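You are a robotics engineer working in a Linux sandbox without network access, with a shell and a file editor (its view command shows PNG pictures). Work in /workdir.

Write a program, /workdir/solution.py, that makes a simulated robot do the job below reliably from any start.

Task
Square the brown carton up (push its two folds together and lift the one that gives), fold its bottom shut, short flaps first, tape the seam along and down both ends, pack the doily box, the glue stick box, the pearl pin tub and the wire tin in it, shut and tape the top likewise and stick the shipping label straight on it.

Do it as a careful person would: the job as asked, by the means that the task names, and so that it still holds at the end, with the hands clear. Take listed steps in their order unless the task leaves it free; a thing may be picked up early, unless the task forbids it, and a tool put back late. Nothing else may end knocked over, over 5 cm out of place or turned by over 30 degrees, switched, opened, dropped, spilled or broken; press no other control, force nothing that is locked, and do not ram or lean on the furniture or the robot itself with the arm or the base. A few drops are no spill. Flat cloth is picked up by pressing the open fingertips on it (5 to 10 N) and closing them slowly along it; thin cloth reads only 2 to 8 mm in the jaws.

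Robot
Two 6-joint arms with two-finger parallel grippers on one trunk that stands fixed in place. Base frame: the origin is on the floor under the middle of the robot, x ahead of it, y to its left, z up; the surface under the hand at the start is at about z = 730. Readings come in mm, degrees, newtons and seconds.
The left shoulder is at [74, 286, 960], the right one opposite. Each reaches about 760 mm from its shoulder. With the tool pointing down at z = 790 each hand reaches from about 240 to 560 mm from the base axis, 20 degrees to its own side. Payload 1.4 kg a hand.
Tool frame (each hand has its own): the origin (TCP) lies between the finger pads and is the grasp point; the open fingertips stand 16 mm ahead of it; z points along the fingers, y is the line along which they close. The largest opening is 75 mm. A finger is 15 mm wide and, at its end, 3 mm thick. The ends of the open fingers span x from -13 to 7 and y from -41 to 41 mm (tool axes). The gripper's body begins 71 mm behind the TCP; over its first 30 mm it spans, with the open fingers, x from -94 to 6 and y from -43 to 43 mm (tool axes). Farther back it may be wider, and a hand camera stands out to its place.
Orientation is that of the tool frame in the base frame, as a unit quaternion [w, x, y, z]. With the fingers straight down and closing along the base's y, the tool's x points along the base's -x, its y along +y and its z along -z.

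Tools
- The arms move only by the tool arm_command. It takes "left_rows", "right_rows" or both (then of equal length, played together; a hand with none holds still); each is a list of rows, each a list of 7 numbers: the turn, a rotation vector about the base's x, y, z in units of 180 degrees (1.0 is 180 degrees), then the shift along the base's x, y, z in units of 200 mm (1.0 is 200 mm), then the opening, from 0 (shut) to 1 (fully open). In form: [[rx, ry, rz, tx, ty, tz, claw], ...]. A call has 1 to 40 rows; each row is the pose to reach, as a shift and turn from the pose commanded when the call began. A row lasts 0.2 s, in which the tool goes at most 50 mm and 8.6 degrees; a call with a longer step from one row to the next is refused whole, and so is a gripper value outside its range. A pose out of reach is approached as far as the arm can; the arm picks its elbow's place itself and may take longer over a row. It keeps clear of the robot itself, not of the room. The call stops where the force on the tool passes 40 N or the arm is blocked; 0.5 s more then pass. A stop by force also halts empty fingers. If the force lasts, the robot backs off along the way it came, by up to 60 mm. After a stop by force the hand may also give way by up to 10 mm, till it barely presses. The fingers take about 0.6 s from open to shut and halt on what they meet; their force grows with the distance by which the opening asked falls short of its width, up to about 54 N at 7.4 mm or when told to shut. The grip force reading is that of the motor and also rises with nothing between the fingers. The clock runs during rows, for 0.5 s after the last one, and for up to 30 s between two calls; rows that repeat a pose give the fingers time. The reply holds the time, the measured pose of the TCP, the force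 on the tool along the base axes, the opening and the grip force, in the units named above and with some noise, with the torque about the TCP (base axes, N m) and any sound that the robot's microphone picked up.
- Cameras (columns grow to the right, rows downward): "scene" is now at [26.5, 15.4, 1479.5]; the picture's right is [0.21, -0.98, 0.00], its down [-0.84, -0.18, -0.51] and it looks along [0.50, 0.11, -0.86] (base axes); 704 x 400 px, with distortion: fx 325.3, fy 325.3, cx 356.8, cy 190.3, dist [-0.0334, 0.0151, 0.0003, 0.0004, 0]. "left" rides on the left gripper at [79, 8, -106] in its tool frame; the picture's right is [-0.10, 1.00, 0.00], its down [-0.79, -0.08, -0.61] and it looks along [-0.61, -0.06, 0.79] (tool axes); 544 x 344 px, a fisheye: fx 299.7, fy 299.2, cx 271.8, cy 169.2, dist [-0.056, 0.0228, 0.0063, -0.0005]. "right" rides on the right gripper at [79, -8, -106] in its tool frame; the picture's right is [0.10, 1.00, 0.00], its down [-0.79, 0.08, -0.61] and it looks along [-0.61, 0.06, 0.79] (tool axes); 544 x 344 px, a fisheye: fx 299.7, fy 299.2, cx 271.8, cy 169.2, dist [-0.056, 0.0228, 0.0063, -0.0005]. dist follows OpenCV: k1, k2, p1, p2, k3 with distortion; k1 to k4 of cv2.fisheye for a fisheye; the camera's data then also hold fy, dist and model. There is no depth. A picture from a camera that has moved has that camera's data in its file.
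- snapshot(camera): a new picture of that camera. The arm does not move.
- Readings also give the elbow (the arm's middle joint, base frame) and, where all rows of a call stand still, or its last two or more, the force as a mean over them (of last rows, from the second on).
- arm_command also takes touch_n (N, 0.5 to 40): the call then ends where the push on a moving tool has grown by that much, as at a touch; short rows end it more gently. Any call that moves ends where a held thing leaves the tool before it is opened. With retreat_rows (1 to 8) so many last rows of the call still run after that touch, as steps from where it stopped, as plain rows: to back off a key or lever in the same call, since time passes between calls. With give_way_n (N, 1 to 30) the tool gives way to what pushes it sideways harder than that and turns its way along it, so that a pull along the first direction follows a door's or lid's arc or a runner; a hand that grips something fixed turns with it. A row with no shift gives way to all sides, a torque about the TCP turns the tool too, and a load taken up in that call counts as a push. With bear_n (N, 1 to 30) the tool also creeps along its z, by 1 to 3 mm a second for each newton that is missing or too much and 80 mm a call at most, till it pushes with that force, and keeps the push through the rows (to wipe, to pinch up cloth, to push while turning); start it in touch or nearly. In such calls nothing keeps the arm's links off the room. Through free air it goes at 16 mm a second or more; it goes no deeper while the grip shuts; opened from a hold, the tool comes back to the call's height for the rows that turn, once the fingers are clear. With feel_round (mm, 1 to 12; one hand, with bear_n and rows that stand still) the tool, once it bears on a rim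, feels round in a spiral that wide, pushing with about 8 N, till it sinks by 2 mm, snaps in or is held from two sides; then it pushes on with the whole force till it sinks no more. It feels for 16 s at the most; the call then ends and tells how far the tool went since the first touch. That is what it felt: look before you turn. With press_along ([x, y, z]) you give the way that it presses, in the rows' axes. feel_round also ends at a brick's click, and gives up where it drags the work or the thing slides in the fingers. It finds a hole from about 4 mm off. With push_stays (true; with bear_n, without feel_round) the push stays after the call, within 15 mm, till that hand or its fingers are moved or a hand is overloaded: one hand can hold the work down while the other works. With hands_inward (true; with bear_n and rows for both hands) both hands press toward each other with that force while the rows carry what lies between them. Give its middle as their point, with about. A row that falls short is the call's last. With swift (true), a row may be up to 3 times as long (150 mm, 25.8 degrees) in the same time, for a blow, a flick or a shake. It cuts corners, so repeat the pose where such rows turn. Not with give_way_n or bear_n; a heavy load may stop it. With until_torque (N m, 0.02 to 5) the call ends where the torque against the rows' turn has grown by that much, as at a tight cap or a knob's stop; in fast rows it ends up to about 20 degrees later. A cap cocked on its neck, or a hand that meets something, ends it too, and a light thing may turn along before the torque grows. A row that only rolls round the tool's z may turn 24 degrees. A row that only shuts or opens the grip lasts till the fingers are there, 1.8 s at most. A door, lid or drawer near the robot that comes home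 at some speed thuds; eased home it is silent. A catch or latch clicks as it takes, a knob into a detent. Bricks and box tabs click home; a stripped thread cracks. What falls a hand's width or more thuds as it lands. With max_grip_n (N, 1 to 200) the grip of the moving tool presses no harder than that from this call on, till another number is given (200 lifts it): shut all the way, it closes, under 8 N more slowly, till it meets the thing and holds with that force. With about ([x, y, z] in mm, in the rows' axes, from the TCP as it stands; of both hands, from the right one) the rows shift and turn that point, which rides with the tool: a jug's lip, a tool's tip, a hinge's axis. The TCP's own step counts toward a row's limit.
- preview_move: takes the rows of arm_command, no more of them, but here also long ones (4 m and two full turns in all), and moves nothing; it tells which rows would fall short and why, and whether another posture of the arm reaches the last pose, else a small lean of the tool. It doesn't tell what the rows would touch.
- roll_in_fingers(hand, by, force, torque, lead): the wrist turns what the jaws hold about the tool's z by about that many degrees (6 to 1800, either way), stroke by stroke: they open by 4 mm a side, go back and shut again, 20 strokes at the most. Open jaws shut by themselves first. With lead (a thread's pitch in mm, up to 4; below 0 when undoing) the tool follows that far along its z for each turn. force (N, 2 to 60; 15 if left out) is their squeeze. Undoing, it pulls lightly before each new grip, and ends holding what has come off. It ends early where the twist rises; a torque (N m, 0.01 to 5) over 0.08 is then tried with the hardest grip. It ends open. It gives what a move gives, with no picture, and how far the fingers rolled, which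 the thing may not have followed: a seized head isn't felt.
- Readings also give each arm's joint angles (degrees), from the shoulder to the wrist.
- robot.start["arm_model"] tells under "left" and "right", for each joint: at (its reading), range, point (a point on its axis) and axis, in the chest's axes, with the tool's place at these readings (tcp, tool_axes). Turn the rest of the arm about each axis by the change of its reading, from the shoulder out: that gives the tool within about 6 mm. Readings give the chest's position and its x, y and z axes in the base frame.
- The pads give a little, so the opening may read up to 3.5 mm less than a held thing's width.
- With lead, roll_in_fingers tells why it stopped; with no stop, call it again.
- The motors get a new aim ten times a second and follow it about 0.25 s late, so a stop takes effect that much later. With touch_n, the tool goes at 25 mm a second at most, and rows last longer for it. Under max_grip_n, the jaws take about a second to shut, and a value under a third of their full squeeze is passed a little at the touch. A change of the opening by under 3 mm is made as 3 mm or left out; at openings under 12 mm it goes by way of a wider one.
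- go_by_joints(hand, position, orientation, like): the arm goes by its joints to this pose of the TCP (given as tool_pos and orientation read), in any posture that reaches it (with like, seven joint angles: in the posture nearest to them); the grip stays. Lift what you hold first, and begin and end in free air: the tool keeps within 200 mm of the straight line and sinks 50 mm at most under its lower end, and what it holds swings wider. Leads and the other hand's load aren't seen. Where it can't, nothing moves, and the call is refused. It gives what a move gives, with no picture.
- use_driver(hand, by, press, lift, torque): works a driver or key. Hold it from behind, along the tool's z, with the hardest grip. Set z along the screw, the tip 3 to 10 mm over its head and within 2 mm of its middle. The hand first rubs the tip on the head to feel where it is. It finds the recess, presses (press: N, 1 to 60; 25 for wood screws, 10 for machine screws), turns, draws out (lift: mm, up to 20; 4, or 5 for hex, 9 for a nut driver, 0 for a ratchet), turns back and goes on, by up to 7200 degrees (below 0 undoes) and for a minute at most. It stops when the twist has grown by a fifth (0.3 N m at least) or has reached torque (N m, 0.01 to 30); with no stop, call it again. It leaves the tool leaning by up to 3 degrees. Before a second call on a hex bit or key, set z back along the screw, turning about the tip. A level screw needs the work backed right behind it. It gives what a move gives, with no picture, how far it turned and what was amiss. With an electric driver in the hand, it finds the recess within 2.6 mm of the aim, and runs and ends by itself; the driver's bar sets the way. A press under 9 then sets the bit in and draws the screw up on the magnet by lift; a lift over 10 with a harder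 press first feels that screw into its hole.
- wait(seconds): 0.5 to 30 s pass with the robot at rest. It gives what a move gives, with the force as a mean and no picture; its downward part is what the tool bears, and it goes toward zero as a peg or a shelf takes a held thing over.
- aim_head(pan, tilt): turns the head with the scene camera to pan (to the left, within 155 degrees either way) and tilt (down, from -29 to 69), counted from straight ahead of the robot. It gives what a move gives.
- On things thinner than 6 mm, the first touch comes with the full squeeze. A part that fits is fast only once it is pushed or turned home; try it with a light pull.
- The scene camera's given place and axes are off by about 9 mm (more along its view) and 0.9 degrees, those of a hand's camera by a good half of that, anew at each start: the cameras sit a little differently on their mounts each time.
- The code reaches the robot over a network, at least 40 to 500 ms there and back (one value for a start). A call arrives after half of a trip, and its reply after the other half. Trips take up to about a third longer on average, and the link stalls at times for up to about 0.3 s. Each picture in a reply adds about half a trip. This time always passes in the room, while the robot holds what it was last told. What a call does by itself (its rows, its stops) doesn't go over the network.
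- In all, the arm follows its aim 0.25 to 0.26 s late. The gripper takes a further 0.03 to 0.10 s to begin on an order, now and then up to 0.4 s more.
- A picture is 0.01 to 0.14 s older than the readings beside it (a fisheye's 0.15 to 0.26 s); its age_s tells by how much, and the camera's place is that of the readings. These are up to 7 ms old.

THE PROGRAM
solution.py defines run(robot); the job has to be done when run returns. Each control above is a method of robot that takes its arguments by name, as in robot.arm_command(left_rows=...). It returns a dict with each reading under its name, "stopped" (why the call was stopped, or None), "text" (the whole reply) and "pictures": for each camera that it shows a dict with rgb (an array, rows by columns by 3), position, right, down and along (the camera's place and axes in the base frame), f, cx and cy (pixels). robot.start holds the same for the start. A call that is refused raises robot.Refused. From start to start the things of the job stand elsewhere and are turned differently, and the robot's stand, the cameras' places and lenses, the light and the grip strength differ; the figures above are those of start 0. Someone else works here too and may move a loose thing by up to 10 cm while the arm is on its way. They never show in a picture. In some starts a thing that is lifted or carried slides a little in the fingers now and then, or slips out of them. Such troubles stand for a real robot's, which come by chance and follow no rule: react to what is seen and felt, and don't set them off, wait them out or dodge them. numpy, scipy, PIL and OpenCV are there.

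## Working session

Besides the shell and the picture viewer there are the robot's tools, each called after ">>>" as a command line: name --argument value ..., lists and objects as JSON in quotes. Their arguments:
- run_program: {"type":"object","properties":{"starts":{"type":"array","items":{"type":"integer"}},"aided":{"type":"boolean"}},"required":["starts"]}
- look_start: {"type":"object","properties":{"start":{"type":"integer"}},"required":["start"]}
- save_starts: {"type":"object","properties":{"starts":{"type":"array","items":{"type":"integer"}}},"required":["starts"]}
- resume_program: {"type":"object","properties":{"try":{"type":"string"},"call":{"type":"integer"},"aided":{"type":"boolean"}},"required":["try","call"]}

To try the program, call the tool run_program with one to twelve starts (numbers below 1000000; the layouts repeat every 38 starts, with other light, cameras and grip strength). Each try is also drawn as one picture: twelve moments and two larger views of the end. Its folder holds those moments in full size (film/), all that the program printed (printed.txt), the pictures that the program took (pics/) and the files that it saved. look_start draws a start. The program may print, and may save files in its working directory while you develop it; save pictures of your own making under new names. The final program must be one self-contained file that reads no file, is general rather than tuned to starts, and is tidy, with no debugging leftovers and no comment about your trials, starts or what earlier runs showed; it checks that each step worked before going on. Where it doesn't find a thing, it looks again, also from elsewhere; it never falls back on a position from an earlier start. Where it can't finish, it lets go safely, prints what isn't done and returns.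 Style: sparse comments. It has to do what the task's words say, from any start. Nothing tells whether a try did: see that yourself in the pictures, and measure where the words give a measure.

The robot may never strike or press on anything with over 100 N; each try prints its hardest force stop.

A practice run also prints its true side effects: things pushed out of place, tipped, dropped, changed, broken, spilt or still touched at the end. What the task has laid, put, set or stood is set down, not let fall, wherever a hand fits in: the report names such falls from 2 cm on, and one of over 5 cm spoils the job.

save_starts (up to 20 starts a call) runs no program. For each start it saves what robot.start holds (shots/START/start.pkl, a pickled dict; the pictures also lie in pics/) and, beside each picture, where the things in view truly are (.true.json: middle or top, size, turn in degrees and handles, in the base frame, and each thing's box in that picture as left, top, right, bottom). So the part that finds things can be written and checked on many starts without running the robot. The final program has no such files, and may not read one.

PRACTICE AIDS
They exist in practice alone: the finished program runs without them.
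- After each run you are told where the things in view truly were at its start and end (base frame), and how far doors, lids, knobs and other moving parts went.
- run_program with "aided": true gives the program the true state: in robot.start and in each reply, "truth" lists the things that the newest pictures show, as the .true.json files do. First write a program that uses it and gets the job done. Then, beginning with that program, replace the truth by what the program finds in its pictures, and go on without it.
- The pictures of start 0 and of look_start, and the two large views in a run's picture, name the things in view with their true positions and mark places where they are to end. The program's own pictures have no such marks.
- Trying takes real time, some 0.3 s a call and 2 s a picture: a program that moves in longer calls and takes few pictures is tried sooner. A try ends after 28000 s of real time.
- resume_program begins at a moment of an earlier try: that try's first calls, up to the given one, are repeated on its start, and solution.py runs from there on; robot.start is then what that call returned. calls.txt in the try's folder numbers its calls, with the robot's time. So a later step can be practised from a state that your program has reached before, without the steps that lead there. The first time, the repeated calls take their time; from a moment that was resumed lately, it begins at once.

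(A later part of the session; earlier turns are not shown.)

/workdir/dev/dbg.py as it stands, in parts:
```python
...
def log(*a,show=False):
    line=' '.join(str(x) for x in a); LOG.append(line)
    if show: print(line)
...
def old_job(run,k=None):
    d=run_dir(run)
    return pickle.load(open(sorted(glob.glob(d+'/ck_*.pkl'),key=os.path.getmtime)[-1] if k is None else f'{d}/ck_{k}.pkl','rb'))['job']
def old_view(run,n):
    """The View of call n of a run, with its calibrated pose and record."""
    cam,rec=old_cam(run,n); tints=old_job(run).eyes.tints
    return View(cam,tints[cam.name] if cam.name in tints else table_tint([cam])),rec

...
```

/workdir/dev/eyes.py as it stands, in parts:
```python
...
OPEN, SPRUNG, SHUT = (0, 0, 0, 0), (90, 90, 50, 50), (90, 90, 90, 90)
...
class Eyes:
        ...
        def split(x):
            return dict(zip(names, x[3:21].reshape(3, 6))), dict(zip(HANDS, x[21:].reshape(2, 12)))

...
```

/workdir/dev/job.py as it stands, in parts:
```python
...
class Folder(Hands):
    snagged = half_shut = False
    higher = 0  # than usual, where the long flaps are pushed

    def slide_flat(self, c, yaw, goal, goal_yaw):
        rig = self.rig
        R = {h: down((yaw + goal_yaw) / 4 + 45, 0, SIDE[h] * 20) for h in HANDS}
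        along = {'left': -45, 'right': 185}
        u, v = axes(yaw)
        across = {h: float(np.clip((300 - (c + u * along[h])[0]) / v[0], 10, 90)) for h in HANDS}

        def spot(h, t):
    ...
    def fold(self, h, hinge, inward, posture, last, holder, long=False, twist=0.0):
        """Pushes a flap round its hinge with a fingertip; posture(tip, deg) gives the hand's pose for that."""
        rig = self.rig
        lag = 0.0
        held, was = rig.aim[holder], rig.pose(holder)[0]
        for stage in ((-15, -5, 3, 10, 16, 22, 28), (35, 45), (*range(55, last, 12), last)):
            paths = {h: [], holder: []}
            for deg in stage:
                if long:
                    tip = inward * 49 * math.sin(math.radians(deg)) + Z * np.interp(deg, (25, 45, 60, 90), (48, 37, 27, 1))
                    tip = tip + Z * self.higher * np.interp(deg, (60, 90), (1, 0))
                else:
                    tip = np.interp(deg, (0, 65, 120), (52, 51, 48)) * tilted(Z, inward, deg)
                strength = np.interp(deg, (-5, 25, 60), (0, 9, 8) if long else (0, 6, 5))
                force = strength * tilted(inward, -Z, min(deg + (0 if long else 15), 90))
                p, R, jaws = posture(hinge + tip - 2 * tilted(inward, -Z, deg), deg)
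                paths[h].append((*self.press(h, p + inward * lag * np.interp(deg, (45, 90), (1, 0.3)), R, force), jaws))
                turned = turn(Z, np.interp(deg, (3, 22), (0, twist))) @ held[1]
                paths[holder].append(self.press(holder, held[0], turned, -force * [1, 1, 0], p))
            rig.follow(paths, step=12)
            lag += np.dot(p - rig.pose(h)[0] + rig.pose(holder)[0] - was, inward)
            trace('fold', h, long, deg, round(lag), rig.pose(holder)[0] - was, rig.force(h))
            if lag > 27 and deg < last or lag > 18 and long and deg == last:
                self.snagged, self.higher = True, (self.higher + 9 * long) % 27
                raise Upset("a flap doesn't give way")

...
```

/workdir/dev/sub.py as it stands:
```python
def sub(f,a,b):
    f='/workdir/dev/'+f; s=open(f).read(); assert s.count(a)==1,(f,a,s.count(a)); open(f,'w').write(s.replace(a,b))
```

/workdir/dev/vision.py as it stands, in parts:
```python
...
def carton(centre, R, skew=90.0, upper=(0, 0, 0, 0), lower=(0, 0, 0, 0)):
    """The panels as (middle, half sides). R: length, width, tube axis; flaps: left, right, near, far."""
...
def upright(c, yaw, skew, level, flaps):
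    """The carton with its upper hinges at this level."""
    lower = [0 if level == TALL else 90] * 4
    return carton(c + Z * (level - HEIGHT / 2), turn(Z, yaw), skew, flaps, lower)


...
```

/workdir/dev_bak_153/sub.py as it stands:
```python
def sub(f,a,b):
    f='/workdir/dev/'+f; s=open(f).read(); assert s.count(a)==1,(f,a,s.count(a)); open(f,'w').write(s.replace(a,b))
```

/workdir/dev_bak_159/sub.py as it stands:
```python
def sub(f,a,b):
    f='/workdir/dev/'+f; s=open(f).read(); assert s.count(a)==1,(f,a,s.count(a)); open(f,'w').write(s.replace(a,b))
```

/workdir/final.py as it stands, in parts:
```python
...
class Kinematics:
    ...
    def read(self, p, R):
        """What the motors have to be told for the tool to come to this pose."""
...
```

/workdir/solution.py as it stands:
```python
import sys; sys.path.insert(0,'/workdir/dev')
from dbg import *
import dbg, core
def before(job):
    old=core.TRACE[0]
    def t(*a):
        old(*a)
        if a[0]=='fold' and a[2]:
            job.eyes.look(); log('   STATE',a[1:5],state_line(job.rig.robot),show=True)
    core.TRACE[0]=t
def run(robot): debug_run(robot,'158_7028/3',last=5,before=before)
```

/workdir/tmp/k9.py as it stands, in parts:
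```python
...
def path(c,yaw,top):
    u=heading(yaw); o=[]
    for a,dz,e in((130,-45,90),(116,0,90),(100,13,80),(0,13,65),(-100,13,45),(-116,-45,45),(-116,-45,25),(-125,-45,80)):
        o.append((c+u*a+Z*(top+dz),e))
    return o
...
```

```bash
cd /workdir/dev; for h in right left; do for d in 28 45; do echo "$h $d:" $(cat ../runs/1[345]*_start*/log.txt | grep "~ fold $h True $d" | awk '{print int(($6+100)/2)*2-100}' | sort -n | uniq -c | awk '{printf "%s:%s ", $2,$1}'); done; done; grep -n "fold\|!!" ../runs/160_start7028/log.txt | cut -c1-190 | sed -n 18,60p
```

```text
right 28: -14:6 -12:42 -10:35 -8:45 -6:52 -4:15 -2:2 10:1
right 45: -18:3 -16:21 -14:30 -12:34 -10:27 -8:47 -6:25 -4:6 -2:3 0:1 34:1
left 28: -12:15 -10:77 -8:83 -6:21 -4:1
left 45: -14:4 -12:56 -10:88 -8:43 -6:4 0:2
37:  #165 fold:233<shut:296  L [421.7   8.4 905.5] F[6.9 6.9 0.4] o63.4 R [316.9 -68.6 858. ] F[-7.  -8.8 13. ] o74.9   
38:  ~ fold right True 90 33 [23.4  8.4 -3.2] [-7.  -8.8 13. ]
40:!! #166 Upset a flap doesn't give way fold:238<shut:296
58:  #186 fold:233<shut:282  L [376.4  20.  963.2] F[-1.7  2.6 -0.1] o61.9 R [ 252.3 -429.2  994.6] F[0.6 0.  0. ] o0.0   
59:  ~ fold left False 28 -26 [-13.4  13.   -2.4] [-1.7  2.6 -0.1]
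60:  #187 fold:233<shut:282  L [367.3  27.1 951. ] F[-1.3  2.2 -0.8] o61.9 R [ 256.  -432.8  994.9] F[ 0.2  0.3 -0.8] o0.0   
61:  ~ fold left False 45 -18 [-9.7  9.4 -2. ] [-1.3  2.2 -0.8]
62:  #188 fold:233<shut:282  L [393.9   2.6 906.4] F[-2.1  3.3  3.7] o61.9 R [ 265.6 -442.1  995.6] F[-0.4  1.7 -1.6] o0.0   
63:  ~ fold left False 92 -4 [-0.2  0.1 -0.8] [-2.1  3.3  3.7]
68:  #193 fold:233<shut:296  L [388.   -7.5 907.2] F[4.3 2.6 7.8] o62.3 R [310.3 -78.2 926. ] F[-3.  -3.1  3.5] o74.5   
69:  ~ fold right True 28 -17 [-5.7 -9.9  0.7] [-3.  -3.1  3.5]
71:  #195 fold:233<shut:296  L [388.5  -6.9 907.2] F[1.4 2.7 8.1] o62.3 R [311.3 -78.3 922.6] F[-2.4 -2.3  6.3] o74.9   
72:  ~ fold right True 45 -21 [-5.2 -9.3  0.7] [-2.4 -2.3  6.3]
74:  #197 fold:233<shut:296  L [407.   11.8 905.3] F[ 2.4  7.3 -1.3] o62.6 R [308.  -73.7 857.3] F[-5.9 -9.2 12.3] o74.9   
75:  ~ fold right True 90 13 [12.8  9.  -2. ] [-5.9 -9.2 12.3]
80:  #201 fold:233<shut:309  L [395.9  18.6 980.6] F[4.3 4.7 4.1] o0.0 R [292.2 -96.3 831.9] F[-4.4 -4.5  2. ] o74.5   
81:  ~ fold left True 28 -12 [2.9 0.8 0.4] [4.3 4.7 4.1]
83:  #203 fold:233<shut:309  L [397.4  23.8 967.9] F[5.7 3.5 7. ] o0.0 R [292.1 -96.7 831.7] F[-2.7 -3.4  0.9] o74.5   
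84:  ~ fold left True 45 -8 [2.8 0.4 0.2] [5.7 3.5 7. ]
86:  #205 fold:233<shut:309  L [393.1  25.2 924.2] F[ 5.2  8.5 10.8] o0.0 R [ 282.2 -103.6  824.7] F[-3.1 -5.8  3.1] o74.5   
87:  ~ fold left True 90 24 [-6.8 -6.2 -7.1] [ 5.2  8.5 10.8]
89:!! #206 Upset a flap doesn't give way fold:238<shut:309
99:!! #215 Upset out of reach go:324<carry:332
112:!! #224 Upset out of reach go:324<carry:332
125:!! #233 Upset out of reach go:324<carry:332
138:!! #242 Upset out of reach go:324<carry:332
151:!! #251 Upset out of reach go:324<carry:332
164:!! #260 Upset out of reach go:324<carry:332
177:!! #269 Upset out of reach go:324<carry:332
190:!! #278 Upset out of reach go:324<carry:332
198:!! #284 Stuck out of reach attempt:19
199:STUCK in 3 folding the bottom shut c[483, -139, 833] y72 t89 bbf=5 fbf=5 ftf=-4 lbf=64 lw=89 rbf=88
```

```bash
cd /workdir/dev; sed -n '40,57p;89,112p' ../runs/160_start7028/log.txt | cut -c1-200; python3 - <<'E'
from sub import sub
sub('job.py',"""    higher = 0  # than usual, where the long flaps are pushed
""","""    deeper = 0  # than usual the long flaps are pushed
""")
sub('job.py',"""                    tip = tip + Z * self.higher * np.interp(deg, (60, 90), (1, 0))
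""","""                    tip = tip + inward * self.deeper * np.interp(deg, (10, 45, 90), (0, 1, 0.3))
""")
sub('job.py',"""self.snagged, self.higher = True, (self.higher + 9 * long) % 27""","""self.snagged, self.deeper = True, 14 * long""")
E
```

```text
!! #166 Upset a flap doesn't give way fold:238<shut:296
  #167 withdraw:26<attempt:18 {'seconds': 1.5} L [421.9   8.5 905.1] F[6.9 5.6 0.9] o63.4 R [316.9 -68.6 858. ] F[-5.7 -8.3 12.3] o74.9   
  #168 withdraw:37<attempt:18 {'max_grip_n': 200} L [423.2   9.8 907.1] F[-0.8  1.3  1.5] o74.9 R [317.7 -66.1 860.5] F[-0.2 -0.8  1.4] o74.5   
  #169 withdraw:38<attempt:18  L [417.8  10.  959.8] F[ 2.1 -2.6  0.8] o74.9 R [305.1 -80.9 905.1] F[ 0.5  1.8 -1.6] o74.5   
  #170 withdraw:40<attempt:18  L [ 284.7  416.4 1012.9] F[-0.2 -0.5 -1.2] o74.9 R [ 264.2 -443.2  995.4] F[ 1.2 -0.4  1.9] o74.5   
@173 carton [438.8 -37.2] -44.6 skew 85.9 [ 0.2 12.  31.8 -2. ] agree 0.75 err [-3.1  3.5] 1.4 -1.4 | c[388, -88, 846] y-46 t90 fbf=6 ftf=-5 lbf=87 lw=87 rbf=89 0.2s
  #174 go:324<carry:330  L [ 338.3   44.  1047.9] F[-1.3  1.6 -0.4] o0.0 R [ 529.8 -147.8 1026.7] F[-3.2 -0.4 -0.7] o0.0   
@175 expect [ 0.4  0.8 -0.3] c[388, -88, 846] y-46 t90 fbf=6 ftf=-5 lbf=87 lw=87 rbf=89
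  #176 go:324<carry:332  L [343.9  38.7 877.4] F[-0.3  0.   0. ] o0.0 R [ 522.9 -140.4  857. ] F[-2.1 -0.9  1.1] o0.0   
  #177 go:324<carry:333  L [357.9  25.9 879.8] F[-6.1  8.   1.5] o0.0 R [ 508.9 -126.6  855.4] F[10.3 -7.  -0.2] o0.0   
  #178 go:324<carry:334  L [324.6   5.9 881.8] F[-4.3  5.9  0.8] o0.0 R [ 475.9 -145.5  854.5] F[ 9.4 -6.6 -0.6] o0.0   
  #179 go:324<carry:335  L [308.2  21.4 877.6] F[ 1.  -2.2 -0.3] o0.0 R [ 490.  -161.8  856.3] F[-2.   1.4 -0.2] o0.0   
  #180 go:324<carry:336  L [ 304.3   24.1 1048.4] F[-0.6  0.6 -1.2] o0.0 R [ 494.7 -166.4 1025. ] F[-4.1  0.2 -0.8] o0.0   
  #181 standing:78<shut_flaps:147  L [ 283.2  417.5 1014.1] F[1.3 0.3 0.8] o0.0 R [ 266.2 -442.7  996.3] F[ 0.1 -0.3  0.7] o0.0   
@184 carton [409.8 -50.7] -43.2 skew 85.8 [2.2 3.2 4.  2. ] agree 0.59 err [-1.5  5.1] 0.8 -2.7 | c[360, -106, 846] y-44 t90 fbf=5 lbf=75 lw=88 rbf=89 0.2s
@184 carton [409.8 -50.7] -43.2 skew 85.7 [2.2 3.2 4.  2. ] agree 0.59 err [-1.4  5.1] 0.8 -2.7 | c[360, -106, 846] y-44 t90 fbf=5 lbf=75 lw=88 rbf=89 0.2s
@184 carton [  553.5 -1008.1] -15.1 skew 85.6 [0.5 0.  0.  0. ] agree 0.00 err [ 142.2 -952.3] 28.9 -2.8 | c[360, -106, 846] y-44 t90 fbf=5 lbf=75 lw=88 rbf=89 0.2s
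  #185 arrive:69<shut:281  L [337.2  57.7 964.4] F[ 0.6 -0.3  1.5] o61.9   
!! #206 Upset a flap doesn't give way fold:238<shut:309
  #207 withdraw:26<attempt:18 {'seconds': 1.5} L [392.9  25.2 924. ] F[ 5.4  8.1 10.7] o0.0 R [ 282.2 -103.7  824.7] F[-2.9 -3.7  3.7] o74.5   
  #208 withdraw:37<attempt:18 {'max_grip_n': 200} L [400.7  28.8 929.4] F[2.  2.6 2. ] o11.5 R [ 279.5 -106.1  823. ] F[-2.  -1.1  0.7] o74.5   
  #209 withdraw:38<attempt:18  L [381.6  36.  973.7] F[ 3.3 -1.1  0.5] o11.9 R [ 271.  -113.9  874. ] F[-1.  -0.5 -2.1] o74.5   
  #210 withdraw:40<attempt:18  L [ 284.4  418.2 1012.3] F[-1.3  0.  -0.8] o11.9 R [ 265.9 -440.6  995.8] F[-1.3  1.5 -0.5] o74.9   
@213 carton [492.3 -62.1] -17.1 skew 92.7 [-13.5  12.   16.    8. ] agree 0.77 err [77.  53.2] -89.1 4.0 | c[483, -139, 833] y72 t89 bbf=6 fbf=4 ftf=-4 lbf=66 lw=89 rbf=88 0.2s
  ? #214 go:324<carry:330 margin -4 gap 129 plate 123
  #214 go:324<carry:330  L [ 350.   -43.4 1057. ] F[-2.3  1.5 -0.8] o0.0 R [ 623.9 -116.3 1026.4] F[4.5 0.7 1.8] o0.0   
@215 expect [ 2.8  0.  -0.5] c[483, -139, 833] y72 t89 bbf=5 fbf=5 ftf=-4 lbf=64 lw=89 rbf=88
  ? #216 go:324<carry:332 margin -99 gap -99 plate 116
!! #215 Upset out of reach go:324<carry:332
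  #216 withdraw:26<attempt:18 {'seconds': 1.5} L [ 349.8  -43.6 1057.1] F[-0.3 -0.4 -0.7] o0.0 R [ 624.  -116.3 1024.7] F[ 2.9 -0.4  1.7] o0.0   
  ? #217 withdraw:37<attempt:18 margin 2 gap 130 plate 177
  #217 withdraw:37<attempt:18 {'max_grip_n': 200} L [ 349.4  -43.9 1057.2] F[ 1.3 -0.2  0.5] o11.9 R [ 624.1 -116.7 1023.4] F[1.9 0.4 0.4] o11.9   
  ? #218 withdraw:38<attempt:18 margin 2 gap 130 plate 177
  #218 withdraw:38<attempt:18  L [ 349.4  -43.8 1057.2] F[ 1.2 -0.8  0.5] o11.9 R [ 624.1 -116.7 1023.4] F[ 2.7 -0.1  0.9] o11.9   
  ? #219 withdraw:40<attempt:18 margin 2 gap 164 plate 121
  #219 withdraw:40<attempt:18  L [ 282.8  418.  1012.3] F[-1.4 -1.8 -2.2] o11.9 R [ 267.1 -441.7  995.2] F[ 0.7 -1.7  0.4] o11.9   
@222 carton [493.4 -62. ] -17.6 skew 92.9 [-9.8 22.  46.2  8. ] agree 0.79 err [78.2 53.6] -89.6 3.9 | c[483, -139, 833] y72 t89 bbf=5 fbf=5 ftf=-4 lbf=64 lw=89 rbf=88 0.1s
  ? #223 go:324<carry:330 margin -3 gap 131 plate 123
  #223 go:324<carry:330  L [ 351.4  -41.4 1056. ] F[-0.1 -0.4 -0.5] o0.0 R [ 624.4 -117.  1028.4] F[4.9 0.5 0.9] o0.0   
@224 expect [1.5 0.  0. ] c[483, -139, 833] y72 t89 bbf=5 fbf=5 ftf=-4 lbf=64 lw=89 rbf=88
  ? #225 go:324<carry:332 margin -99 gap -99 plate 116
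!! #224 Upset out of reach go:324<carry:332
```

>>> resume_program --try "158_start7028" --call 137 --aided true

```text
start 7028: the program ran to its end; ended at 531 s after 195 calls; force stops 0; side effects: none; picture: runs/161_start7028/film.png
truly, at the start (base frame, mm): brown carton middle [304.0, 9.0, 732.0], turned -79.0 degrees; doily box middle [443.0, 191.0, 746.0], turned 102.0 degrees; brown carton inside top [265.0, 1.0, 803.0], turned -79.0 degrees; glue stick box middle [357.0, 405.0, 741.0], turned -164.0 degrees; pearl pin tub middle [540.0, -205.0, 747.0], turned -62.0 degrees; wire tin middle [612.0, -267.0, 743.0], turned -94.0 degrees; shipping label middle [479.0, 343.0, 805.0], turned -90.0 degrees; teal tape gun middle [436.0, -415.0, 759.0], turned 21.0 degrees; label feeder middle [505.0, 343.0, 767.0], turned -90.0 degrees; brown carton left top flap middle [374.0, 53.0, 738.0], turned to 0.0 degrees (shut 90.0, open 0.0); brown carton left wall middle [298.0, 39.0, 738.0], turned to 2.0 degrees (shut 90.0, open 0.0); brown carton front top flap middle [383.0, 25.0, 732.0], turned to 0.0 degrees (shut 90.0, open 0.0); brown carton left bottom flap middle [222.0, 24.0, 738.0], turned to 0.0 degrees (shut 90.0, open 0.0); brown carton front bottom flap middle [224.0, -7.0, 732.0], turned to 0.0 degrees (shut 90.0, open 0.0); brown carton back top flap middle [410.0, -113.0, 741.0], turned to 0.0 degrees (shut 90.0, open 0.0); brown carton right bottom flap middle [260.0, -173.0, 734.0], turned to -0.0 degrees (shut 90.0, open 0.0)
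truly, at the end (base frame, mm): brown carton middle [354.0, -115.0, 846.0], turned -43.0 degrees; doily box middle [323.0, 268.0, 746.0], turned -157.0 degrees; brown carton inside top [403.0, -62.0, 886.0], turned -43.0 degrees; glue stick box middle [321.0, 377.0, 741.0], turned -163.0 degrees; pearl pin tub middle [536.0, -267.0, 747.0], turned -54.0 degrees; wire tin middle [441.0, -263.0, 743.0], turned -92.0 degrees; shipping label middle [479.0, 343.0, 805.0], turned -90.0 degrees; doily ruffle middle [214.0, 574.0, 769.0], turned 31.0 degrees; ribbon bow middle [320.0, 595.0, 762.0], turned 101.0 degrees; doily ruffle middle [132.0, 558.0, 769.0], turned -16.0 degrees; teal tape gun middle [470.0, -423.0, 759.0], turned 64.0 degrees; label feeder middle [505.0, 343.0, 767.0], turned -90.0 degrees; pick board middle [206.0, 617.0, 743.0], turned -79.0 degrees; doily ruffle middle [198.0, 659.0, 769.0], turned -110.0 degrees; doily ruffle middle [280.0, 675.0, 769.0], turned -63.0 degrees; brown carton front bottom flap middle [378.0, -89.0, 892.0], turned to 90.3 degrees (shut 90.0, open 0.0)
truly, parts that move: brown carton left top flap turns from 90 (shut) to 0 (open) degrees: 0 at the start, 0 to 0 on the way, 0 at the end; brown carton left wall turns from 90 (shut) to 0 (open) degrees: 2 at the start, 2 to 90.9 on the way, 87.3 at the end; brown carton front top flap turns from 90 (shut) to 0 (open) degrees: 0 at the start, -14.9 to 6.4 on the way, 1.8 at the end; brown carton left bottom flap turns from 90 (shut) to 0 (open) degrees: 0 at the start, -4.6 to 107.5 on the way, 90 at the end; brown carton front bottom flap turns from 90 (shut) to 0 (open) degrees: 0 at the start, -1.4 to 90.4 on the way, 90.3 at the end; brown carton back top flap turns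 from 90 (shut) to 0 (open) degrees: 0 at the start, -1 to 3.6 on the way, -0.9 at the end; brown carton right bottom flap turns from 90 (shut) to 0 (open) degrees: -0 at the start, -0 to 160.9 on the way, 90 at the end; brown carton back bottom flap turns from 90 (shut) to 0 (open) degrees: 0.3 at the start, 0.3 to 90.3 on the way, 90.2 at the end
== 3 folding the bottom shut call 137 t0 | c[351, -96, 846] y-45 t90 lw=77
   STATE ('right', True, 28, -12) c[361, -107, 846] y-45 t90 bbf=4 btf=2 fbf=20 lbf=96 lw=87 rbf=90
   STATE ('right', True, 45, -1) c[362, -106, 846] y-45 t90 bbf=2 btf=4 fbf=17 lbf=96 lw=87 rbf=90
   STATE ('right', True, 90, 32) c[387, -84, 845] y-46 t89 bbf=4 fbf=6 ftf=-15 lbf=108 lw=87 rbf=90
!! #166 Upset a flap doesn't give way fold:238<shut:296
   STATE ('right', True, 28, -14) c[359, -108, 847] y-44 t90 bbf=6 btf=2 fbf=28 lbf=96 lw=87 rbf=90
   STATE ('right', True, 45, -16) c[359, -108, 846] y-44 t90 bbf=6 fbf=37 lbf=96 lw=87 rbf=90
   STATE ('right', True, 90, -18) c[357, -109, 846] y-44 t90 bbf=4 fbf=80 ftf=2 lbf=96 lw=87 rbf=90
   STATE ('left', True, 28, -4) c[353, -114, 846] y-44 t90 bbf=26 fbf=90 ftf=6 lbf=90 lw=87 rbf=90
   STATE ('left', True, 45, -2) c[353, -113, 846] y-44 t90 bbf=46 fbf=90 ftf=6 lbf=90 lw=87 rbf=90
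   STATE ('left', True, 90, -3) c[354, -113, 846] y-44 t90 bbf=90 fbf=90 ftf=6 lbf=90 lw=87 rbf=90
== 4 getting the tape gun ready call 212 t321 | c[356, -110, 846] y-44 t90 bbf=50 fbf=53 ftf=2 lbf=89 lw=87 rbf=90
== 5 taping the bottom call 257 t391 | c[356, -110, 846] y-44 t90 bbf=50 btf=2 fbf=53 ftf=2 lbf=89 lw=87 rbf=90
!! #263 Upset the tape gun has moved confirm:140<take_gun:82
@332 taped [1.0, 1.0, 1.0] 0.3s
== 6 turning the carton over call 332 t531 | c[354, -115, 846] y-43 t90 bbf=90 fbf=90 ftf=2 lbf=90 lw=87 rbf=90
```

```bash
cd /workdir/dev; sed -n '/^def run_dir/,$p' dbg.py | head -50; cat > ../tmp/flapcheck.py <<'E'
import sys; sys.path.insert(0,'/workdir/dev')
from dbg import *
import glob,re
ALT=(SPRUNG,(90,90,0,0),(90,90,0,50),(90,90,50,0))
for d in sorted(glob.glob('/workdir/runs/15[0-8]_start*')+glob.glob('/workdir/runs/14[2-9]_start*'))[int(sys.argv[1])::2]:
    run=d.split('/')[-1].replace('_start','_')
    try: L=open(d+'/log.txt').read()
    except: continue
    for k,level in ((4,TALL),(12,LOW)):
        m=re.search(rf'^== {k} .* call (\d+) ',L,re.M)
        if not m or not re.search(rf'^== {k-1} ',L,re.M): continue
        try:
            n=int(m[1]); job=old_job(run,k); view=old_view(run,n)[0]
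        except Exception as e: continue
        f=[job.eyes.carton(lambda c,y,s,fl: upright(c,y,s,level,fl),[job.carton],a,view)[4] for a in ALT]
        print(run,k,np.round(f,2),'%.2f'%(f[0]-max(f[1:])),flush=True)
E
cd ../tmp; (timeout 250 python3 flapcheck.py 0 > fc0.txt 2>&1 & timeout 250 python3 flapcheck.py 1 > fc1.txt 2>&1; wait); cat fc0.txt fc1.txt | wc -l; cat fc0.txt fc1.txt | awk '{print $NF, $0}' | sort -n | head -14
```

```text
def run_dir(run): return sorted(glob.glob(f'/workdir/runs/{run}_*' if '_' not in run else f'/workdir/runs/{run.replace("_","_start")}'))[-1]
def old_cam(run,n):
    d=run_dir(run); V=pickle.load(open(d+'/views.pkl','rb')); rec=V[n]
    files=sorted((f for f in glob.glob(f"{d}/pics/*.png") if not os.path.basename(f).startswith('000')),key=lambda f:int(os.path.basename(f).split('_')[0]))
    cam=load_cam(files[len(files)-len(V)+list(V).index(n)][:-4]); cam.p,cam.R=rec['p'],rec['R']; assert cam.name==rec['name']
    return cam,rec
def old_job(run,k=None):
    d=run_dir(run)
    return pickle.load(open(sorted(glob.glob(d+'/ck_*.pkl'),key=os.path.getmtime)[-1] if k is None else f'{d}/ck_{k}.pkl','rb'))['job']
def old_view(run,n):
    """The View of call n of a run, with its calibrated pose and record."""
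    cam,rec=old_cam(run,n); tints=old_job(run).eyes.tints
    return View(cam,tints[cam.name] if cam.name in tints else table_tint([cam])),rec

class DryRobot:
    """Follows each command perfectly."""
    Refused=Halt
class DryRig(Rig):
    def __init__(s,start=2,verbose=1):
        s.kin=offline_kin(start); s.aim=dict(HOME); s.jaws={h:75. for h in HANDS}; s.verbose=verbose; s.worst=[99,999,999]; s.state={}; s.robot=None; s.heard=''; s.job=None
    def pose(s,h): return s.aim[h]
    def force(s,h): return Z*0
    def opening(s,h): return s.jaws[h]
    def wait(s,t): pass
    def home(s,*hands):
        for h in hands or HANDS: s.follow({h:[s.eased(h,s.aim[h][0]+Z*max(0,1000-s.aim[h][0][2]),s.aim[h][1]),HOME[h]]})
    def play(s,tracks,**o):
        m={h:99 for h in tracks}; gap=999; pl=999
        for i in range(len(next(iter(tracks.values())))):
            for h,t in tracks.items():
                s.aim[h],s.jaws[h]=t[i][:2],t[i][2]; m[h]=min(m[h],s.kin[h].margin(*t[i][:2])); pl=min(pl,plate_clear(*t[i]))
            gap=min(gap,arm_gap(s.kin,*[(*s.aim[h],s.jaws[h]) for h in HANDS],s.job.hold))
        s.worst=[min(s.worst[0],*m.values()),min(s.worst[1],gap),min(s.worst[2],pl)]
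        if s.verbose and (s.verbose>1 or min(m.values())<8 or gap<25 or pl<15):
            print('  ',where(),{h[0]:round(v) for h,v in m.items()},'gap',round(gap),'plate',round(pl))
class DryEyes(Eyes):
    def expect(s,*a,**k): pass
    def confirm(s,h,name,trust=0): return s.places[name]
def dry(start=2,verbose=1,press=False):
    rig=DryRig(start,verbose); job=Job(rig); job.eyes=DryEyes(rig); rig.job=job; job.bear=lambda h,f: 0.0
    if not press: job.press=lambda h,p,R,*a: (p,R)
    return job

def spy_gun(pictures=True):
    """After each stroke with the gun: its true pose in the carton's frame."""
    follow=getattr(Rig.follow,'plain',Rig.follow)
    def f(s,paths,*a,**k):
        r=follow(s,paths,*a,**k); spy=s.robot; w=where()
        if w.startswith(('draw','tape:')) and 'right' in paths and spy.job.hold:
            cam=s.snap('scene'); T=spy.truth; g=T['teal tape gun']; c,yaw,_=true_carton(T); u,v=axes(yaw)
105
-0.05 152_7015 4 [0.7 0.5 0.7 0.7] -0.05
-0.04 158_7028 4 [0.6 0.4 0.3 0.6] -0.04
-0.03 150_7010 4 [0.7 0.7 0.7 0.7] -0.03
-0.03 153_7023 4 [0.7 0.7 0.8 0.7] -0.03
-0.02 150_7003 4 [0.6 0.6 0.6 0.6] -0.02
-0.02 153_7025 4 [0.7 0.6 0.7 0.7] -0.02
-0.02 158_7042 4 [0.5 0.5 0.6 0.5] -0.02
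-0.01 150_7004 4 [0.6 0.6 0.6 0.6] -0.01
-0.01 150_7011 12 [0.7 0.7 0.7 0.7] -0.01
-0.01 153_7030 4 [0.7 0.7 0.7 0.7] -0.01
-0.01 158_7032 12 [0.7 0.6 0.7 0.7] -0.01
-0.01 158_7041 4 [0.6 0.6 0.6 0.6] -0.01
-0.00 149_6082 4 [0.8 0.4 0.8 0.8] -0.00
-0.00 149_6234 4 [0.7 0.7 0.7 0.7] -0.00
```

```bash
cd /workdir; sed -i 's/    deeper = 0  # than usual the long flaps are pushed/    deeper = 0  # how much farther the long flaps are pushed once one has resisted/' dev/job.py; python3 build.py && cp final.py solution.py && wc solution.py && python3 -c "import ast,sys; ast.parse(open('solution.py').read())" && (python3 -m pyflakes solution.py 2>&1 | head); grep -n "#" solution.py | cut -c1-170; grep -n "trace\|TRACE\|truth\|open(\|fit.last\|print" solution.py; cp solution.py candidate_162.py
```

```text
2396 lines; longest 146 ; unused: [] ; twice: set()
  2395  16550 120285 solution.py
python3.13: No module named pyflakes
18:# --- Arms and cameras ---
23:STIFFNESS = np.array([270.0, 310, 270, 15.5, 12.2, 9.3])  # N m per radian
24:FLEX = np.array([0, 0.12, 0.05, 0.5, 0.75, 1.0])  # degrees per N m that the motors don't read
25:LEAST_BEND = 12.0  # of the elbow
117:        self.error = np.zeros(12)  # joint offsets, then shift and turn of the arm's base
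118:        self.load = 0.0, np.zeros(3)  # weight in the hand, and its place in the tool's frame
483:# --- Things and the room between them ---
487:TALL, LOW = 161.5, 92.75  # the upper long hinges, with the lower flaps open and shut
493:FALLEN = {GUN: (UPTURNED_GUN,)}  # the other ways in which a thing may lie
495:# Upright prisms in each thing's own frame: middle x and y, turn, length, width, corner radius, height.
502:SHAPE[CARTON] = [(0, 0, 0, 227, 167, 0, 172)]  # with room for its flaps to lean
568:# --- The carton's outline ---
707:# --- Colours ---
710:HIDDEN = 190  # up to this x the robot's own plate hides the table from the head
711:PALE = 0.3  # paper and walls are less brown than this
712:LIGHT_BLUE = vec(-0.08, 0.09)  # the table's colour, for a camera that shows it white
726:# The convex coloured parts of each thing, in its own frame.
828:        if reference is None and cam.name in HANDS:  # card that is nearly blown out still lacks a little blue
894:        fingers = self.cam.name in HANDS  # they would pass for any dark part
961:# --- Finding things ---
993:        self.backdrop = False  # where the head's usual picture is brown without the carton
1046:            if name == TUB and GUN in self.places:  # the gun's hub and handle have the colour of the tub's lid
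1048:            if name == LABEL:  # and white between the black fingers like the label
1098:            if before and max(apart(before, (c, yaw), 180)) < 6:  # the head has since seen it there again
1180:# --- Handling the carton ---
1184:# Where the carton stands for its bottom, halfway through its turn, for packing and for its top.
1304:    deeper = 0  # how much farther the long flaps are pushed once one has resisted
1433:        if self.snagged:  # long flaps that lean inward bar the short one's way
1454:        # The left hand straddles the far long flap: one finger folds the short flap, the other will back the carton.
1525:        # The axis lies nearer than the centre of mass, so that the weight helps.
1537:# --- Taping ---
1539:# In the gun's frame, whose origin is its middle at the handle's height.
1570:    hold = None  # the tool's pose in the gun's frame while the gun is in the hand
1571:    cut = None  # the level of the seam whose tape was cut off last
1724:        # The far finger sweeps in from the side, so that it catches its flap however far that has sprung back.
1734:        offset = np.clip(roller()[0] + 5 - end, -14, 8)  # the wall tells where the roller truly is
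1757:        # Tilting the gun back brings its blade onto the tape.
1777:# --- Packing and labelling ---
1780:# In the carton: the middle along and across, the height of the bed, and the hand's pitch and roll.
1805:    held = None  # the item in a hand: its name, and its middle and axes in the tool's frame
1806:    stowed = None  # the item last set down in the carton
1807:    retrievals = ()  # the items tried for after a fall into the carton
1816:            height = max(GRIP_HEIGHT[name], np.interp(pitch, (31, 58, 60, 61), (0, 27, 29.5, 32)))  # the camera clears the table
1821:                spare = heading(ahead) * (12 if pitch < 50 else 0)  # a stretched arm isn't where it reads
1825:                        short = offsets[0] - off  # a round thing that is pinched before its middle springs away
1846:        force = 12 if R[2, 2] < -0.66 else 32  # a stretched arm feigns touches
2092:# --- The job ---
2098:        self.carton = None  # its place and skew when last seen
533:def footprint(blocks, spacing=20):
833:        """How much of each pixel has this colour; print on it counts with it."""
1030:        own = cv2.convexHull(view.cam.project(footprint(prisms(FLAT, *self.places[FLAT]) + (0, 0, 0, 50, 50, 0, 0))).astype(np.int32))
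1265:        body = footprint(prisms(eyes.lies[name], c, yaw), 30)
1579:        if footprint(prisms(lie, *gun))[:, 0].min() < 168:
1592:        items = [footprint(prisms(name, *eyes.places[name])) for name in SIZE if name in eyes.places]
1599:            if inside[cells(roll)] > 48 and gaps(footprint(body), avoid).min() > 14:
1653:        body = (footprint(prisms(self.eyes.lies[GUN], Z * TABLE, 0), 40) - Z * (TABLE + HANDLE) - self.hold[0]) @ self.hold[1]
1903:                free = room[cells(footprint(prisms(name, c, yaw), 30))].min()
2185:                inside = gaps(footprint(prisms(name, *eyes.places[name])), zone).min() < 10
2203:        fixed = footprint(self.eyes.blocks(FLAT, *SIZE))
2393:            print(f'Stopped: {reason}. Not done:', ', '.join(step[0] for step in steps[k:]))
2395:    print('The carton is packed, taped and labelled.')
```

>>> run_program --starts '[8000,8003,8006,8009,8012,8015,8018,8021,8024,8027,8030,8033]' --aided false

```text
start 8000: the program ran to its end; ended at 10 s after 8 calls; force stops 0; side effects: none; picture: runs/162_start8000/film.png
truly, at the start (base frame, mm): brown carton middle [318.0, -67.0, 732.0], turned -84.0 degrees; doily box middle [411.0, 161.0, 746.0], turned 153.0 degrees; brown carton inside top [278.0, -72.0, 803.0], turned -84.0 degrees; glue stick box middle [276.0, 283.0, 741.0], turned 136.0 degrees; pearl pin tub middle [564.0, -211.0, 747.0], turned -116.0 degrees; wire tin middle [662.0, -318.0, 743.0], turned 89.0 degrees; shipping label middle [543.0, 318.0, 805.0], turned -90.0 degrees; brown carton left wall middle [314.0, -38.0, 738.0], turned to 2.0 degrees (shut 90.0, open 0.0); brown carton left top flap middle [391.0, -29.0, 738.0], turned to 0.0 degrees (shut 90.0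, open 0.0); brown carton left bottom flap middle [237.0, -46.0, 738.0], turned to 0.0 degrees (shut 90.0, open 0.0); brown carton front top flap middle [399.0, -59.0, 732.0], turned to 0.0 degrees (shut 90.0, open 0.0); brown carton front bottom flap middle [237.0, -76.0, 732.0], turned to 0.0 degrees (shut 90.0, open 0.0); teal tape gun middle [431.0, -415.0, 759.0], turned 19.0 degrees; brown carton right bottom flap middle [260.0, -245.0, 734.0], turned to -0.0 degrees (shut 90.0, open 0.0); brown carton back wall middle [333.0, -207.0, 741.0], turned to 178.0 degrees (shut 90.0, open 0.0); brown carton back bottom flap middle [252.0, -215.0, 741.0], turned to 0.0 degrees (shut 90.0, open 0.0)
truly, at the end (base frame, mm): brown carton middle [318.0, -67.0, 732.0], turned -84.0 degrees; doily box middle [411.0, 161.0, 746.0], turned 153.0 degrees; brown carton inside top [278.0, -72.0, 803.0], turned -84.0 degrees; glue stick box middle [276.0, 283.0, 741.0], turned 136.0 degrees; pearl pin tub middle [564.0, -211.0, 747.0], turned -116.0 degrees; wire tin middle [662.0, -318.0, 743.0], turned 89.0 degrees; shipping label middle [543.0, 318.0, 805.0], turned -90.0 degrees; doily ruffle middle [214.0, 574.0, 769.0], turned 31.0 degrees; ribbon bow middle [320.0, 595.0, 762.0], turned 101.0 degrees; doily ruffle middle [132.0, 558.0, 769.0], turned -16.0 degrees; teal tape gun middle [431.0, -415.0, 759.0], turned 19.0 degrees; pick board middle [206.0, 617.0, 743.0], turned -79.0 degrees; doily ruffle middle [198.0, 659.0, 769.0], turned -110.0 degrees; brown carton right bottom flap middle [260.0, -245.0, 734.0], turned to -0.0 degrees (shut 90.0, open 0.0); doily ruffle middle [280.0, 675.0, 769.0], turned -63.0 degrees; brown carton right wall middle [337.0,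 -237.0, 734.0], turned to 2.0 degrees (shut 90.0, open 0.0)
truly, parts that move: brown carton left wall turns from 90 (shut) to 0 (open) degrees: 2 at the start, 2 to 2 on the way, 2 at the end; brown carton left top flap turns from 90 (shut) to 0 (open) degrees: 0 at the start, 0 to 0 on the way, 0 at the end; brown carton left bottom flap turns from 90 (shut) to 0 (open) degrees: 0 at the start, 0 to 0 on the way, 0 at the end; brown carton front top flap turns from 90 (shut) to 0 (open) degrees: 0 at the start, 0 to 0 on the way, 0 at the end; brown carton front bottom flap turns from 90 (shut) to 0 (open) degrees: 0 at the start, 0 to 0 on the way, 0 at the end; brown carton right bottom flap turns from 90 (shut) to 0 (open) degrees: -0 at the start, -0 to -0 on the way, -0 at the end; brown carton back wall turns from 90 (shut) to 0 (open) degrees: 178 at the start, 178 to 178 on the way, 178 at the end; brown carton back bottom flap turns from 90 (shut) to 0 (open) degrees: 0 at the start, 0 to 0 on the way, 0 at the end
Stopped: name 'distance_transform_edt' is not defined. Not done: finding the things, squaring the carton up, standing the carton up, folding the bottom shut, getting the tape gun ready, taping the bottom, turning the carton over, packing the glue stick box, packing the doily box, packing the wire tin, packing the pearl pin tub, folding the top shut, taping the top, sticking the label on, putting the tape gun back

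start 8003: the program ran to its end; ended at 10 s after 8 calls; force stops 0; side effects: none; picture: runs/162_start8003/film.png
truly, at the start (base frame, mm): brown carton middle [404.0, -105.0, 732.0], turned -61.0 degrees; doily box middle [442.0, 174.0, 746.0], turned 41.0 degrees; brown carton inside top [370.0, -124.0, 803.0], turned -61.0 degrees; glue stick box middle [270.0, 258.0, 741.0], turned 13.0 degrees; pearl pin tub middle [640.0, -212.0, 747.0], turned -69.0 degrees; wire tin middle [676.0, -320.0, 743.0], turned 153.0 degrees; shipping label middle [546.0, 273.0, 805.0], turned -73.0 degrees; brown carton back bottom flap middle [401.0, -267.0, 741.0], turned to 0.0 degrees (shut 90.0, open 0.0); doily ruffle middle [249.0, 539.0, 769.0], turned 31.0 degrees; brown carton back wall middle [473.0, -227.0, 741.0], turned to 178.0 degrees (shut 90.0, open 0.0); doily ruffle middle [167.0, 523.0, 769.0], turned -16.0 degrees; brown carton front bottom flap middle [333.0, -145.0, 732.0], turned to 0.0 degrees (shut 90.0, open 0.0); ribbon bow middle [355.0, 559.0, 762.0], turned 101.0 degrees; brown carton left bottom flap middle [322.0, -117.0, 738.0], turned to 0.0 degrees (shut 90.0, open 0.0); brown carton left wall middle [390.0, -79.0, 738.0], turned to 2.0 degrees (shut 90.0, open 0.0); brown carton back top flap middle [544.0, -188.0, 741.0], turned to 0.0 degrees (shut 90.0, open 0.0)
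truly, at the end (base frame, mm): brown carton middle [404.0, -105.0, 732.0], turned -61.0 degrees; doily box middle [442.0, 174.0, 746.0], turned 41.0 degrees; brown carton inside top [370.0, -124.0, 803.0], turned -61.0 degrees; glue stick box middle [270.0, 258.0, 741.0], turned 13.0 degrees; pearl pin tub middle [640.0, -212.0, 747.0], turned -69.0 degrees; wire tin middle [676.0, -320.0, 743.0], turned 153.0 degrees; shipping label middle [546.0, 273.0, 805.0], turned -73.0 degrees; doily ruffle middle [249.0, 539.0, 769.0], turned 31.0 degrees; doily ruffle middle [167.0, 523.0, 769.0], turned -16.0 degrees; ribbon bow middle [355.0, 559.0, 762.0], turned 101.0 degrees; doily ruffle middle [233.0, 623.0, 769.0], turned -110.0 degrees; pick board middle [241.0, 581.0, 743.0], turned -79.0 degrees; doily ruffle middle [316.0, 639.0, 769.0], turned -63.0 degrees; doily ruffle middle [151.0, 607.0, 769.0], turned -157.0 degrees; teal tape gun middle [464.0, -454.0, 759.0], turned 19.0 degrees; brown carton back bottom flap middle [401.0, -267.0, 741.0], turned to 0.0 degrees (shut 90.0, open 0.0)
truly, parts that move: brown carton back bottom flap turns from 90 (shut) to 0 (open) degrees: 0 at the start, 0 to 0 on the way, 0 at the end; brown carton back wall turns from 90 (shut) to 0 (open) degrees: 178 at the start, 178 to 178 on the way, 178 at the end; brown carton front bottom flap turns from 90 (shut) to 0 (open) degrees: 0 at the start, 0 to 0 on the way, 0 at the end; brown carton left bottom flap turns from 90 (shut) to 0 (open) degrees: 0 at the start, 0 to 0 on the way, 0 at the end; brown carton left wall turns from 90 (shut) to 0 (open) degrees: 2 at the start, 2 to 2 on the way, 2 at the end; brown carton back top flap turns from 90 (shut) to 0 (open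) degrees: 0 at the start, 0 to 0 on the way, 0 at the end
Stopped: name 'distance_transform_edt' is not defined. Not done: finding the things, squaring the carton up, standing the carton up, folding the bottom shut, getting the tape gun ready, taping the bottom, turning the carton over, packing the glue stick box, packing the doily box, packing the wire tin, packing the pearl pin tub, folding the top shut, taping the top, sticking the label on, putting the tape gun back

start 8006: the program ran to its end; ended at 10 s after 8 calls; force stops 0; side effects: none; picture: runs/162_start8006/film.png
truly, at the start (base frame, mm): brown carton middle [389.0, 5.0, 732.0], turned -64.0 degrees; doily box middle [395.0, 240.0, 746.0], turned -17.0 degrees; brown carton inside top [353.0, -13.0, 803.0], turned -64.0 degrees; glue stick box middle [474.0, 403.0, 741.0], turned -164.0 degrees; pearl pin tub middle [652.0, -204.0, 747.0], turned 102.0 degrees; wire tin middle [779.0, -335.0, 743.0], turned 157.0 degrees; shipping label middle [593.0, 317.0, 805.0], turned -88.0 degrees; brown carton left wall middle [375.0, 32.0, 738.0], turned to 2.0 degrees (shut 90.0, open 0.0); teal tape gun middle [513.0, -411.0, 759.0], turned 22.0 degrees; brown carton left bottom flap middle [306.0, -2.0, 738.0], turned to 0.0 degrees (shut 90.0, open 0.0); brown carton left top flap middle [445.0, 66.0, 738.0], turned to 0.0 degrees (shut 90.0, open 0.0); brown carton front bottom flap middle [316.0, -31.0, 732.0], turned to 0.0 degrees (shut 90.0, open 0.0); brown carton front top flap middle [462.0, 40.0, 732.0], turned to 0.0 degrees (shut 90.0, open 0.0); brown carton right bottom flap middle [394.0, -182.0, 734.0], turned to -0.0 degrees (shut 90.0, open 0.0); brown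 carton back wall middle [450.0, -121.0, 741.0], turned to 178.0 degrees (shut 90.0, open 0.0); brown carton back bottom flap middle [377.0, -157.0, 741.0], turned to 0.0 degrees (shut 90.0, open 0.0)
truly, at the end (base frame, mm): brown carton middle [389.0, 5.0, 732.0], turned -64.0 degrees; doily box middle [395.0, 240.0, 746.0], turned -17.0 degrees; brown carton inside top [353.0, -13.0, 803.0], turned -64.0 degrees; glue stick box middle [474.0, 403.0, 741.0], turned -164.0 degrees; pearl pin tub middle [652.0, -204.0, 747.0], turned 102.0 degrees; wire tin middle [779.0, -335.0, 743.0], turned 157.0 degrees; shipping label middle [593.0, 317.0, 805.0], turned -88.0 degrees; doily ruffle middle [285.0, 574.0, 769.0], turned 31.0 degrees; doily ruffle middle [202.0, 558.0, 769.0], turned -16.0 degrees; ribbon bow middle [390.0, 595.0, 762.0], turned 101.0 degrees; doily ruffle middle [268.0, 659.0, 769.0], turned -110.0 degrees; doily ruffle middle [186.0, 643.0, 769.0], turned -157.0 degrees; pick board middle [277.0, 617.0, 743.0], turned -79.0 degrees; doily ruffle middle [351.0, 675.0, 769.0], turned -63.0 degrees; teal tape gun middle [513.0, -411.0, 759.0], turned 22.0 degrees; brown carton right bottom flap middle [394.0, -182.0, 734.0], turned to -0.0 degrees (shut 90.0, open 0.0)
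truly, parts that move: brown carton left wall turns from 90 (shut) to 0 (open) degrees: 2 at the start, 2 to 2 on the way, 2 at the end; brown carton left bottom flap turns from 90 (shut) to 0 (open) degrees: 0 at the start, 0 to 0 on the way, 0 at the end; brown carton left top flap turns from 90 (shut) to 0 (open) degrees: 0 at the start, 0 to 0 on the way, 0 at the end; brown carton front bottom flap turns from 90 (shut) to 0 (open) degrees: 0 at the start, 0 to 0 on the way, 0 at the end; brown carton front top flap turns from 90 (shut) to 0 (open) degrees: 0 at the start, 0 to 0 on the way, 0 at the end; brown carton right bottom flap turns from 90 (shut) to 0 (open) degrees: -0 at the start, -0 to -0 on the way, -0 at the end; brown carton back wall turns from 90 (shut) to 0 (open) degrees: 178 at the start, 178 to 178 on the way, 178 at the end; brown carton back bottom flap turns from 90 (shut) to 0 (open) degrees: 0 at the start, 0 to 0 on the way, 0 at the end
Stopped: name 'distance_transform_edt' is not defined. Not done: finding the things, squaring the carton up, standing the carton up, folding the bottom shut, getting the tape gun ready, taping the bottom, turning the carton over, packing the glue stick box, packing the doily box, packing the wire tin, packing the pearl pin tub, folding the top shut, taping the top, sticking the label on, putting the tape gun back

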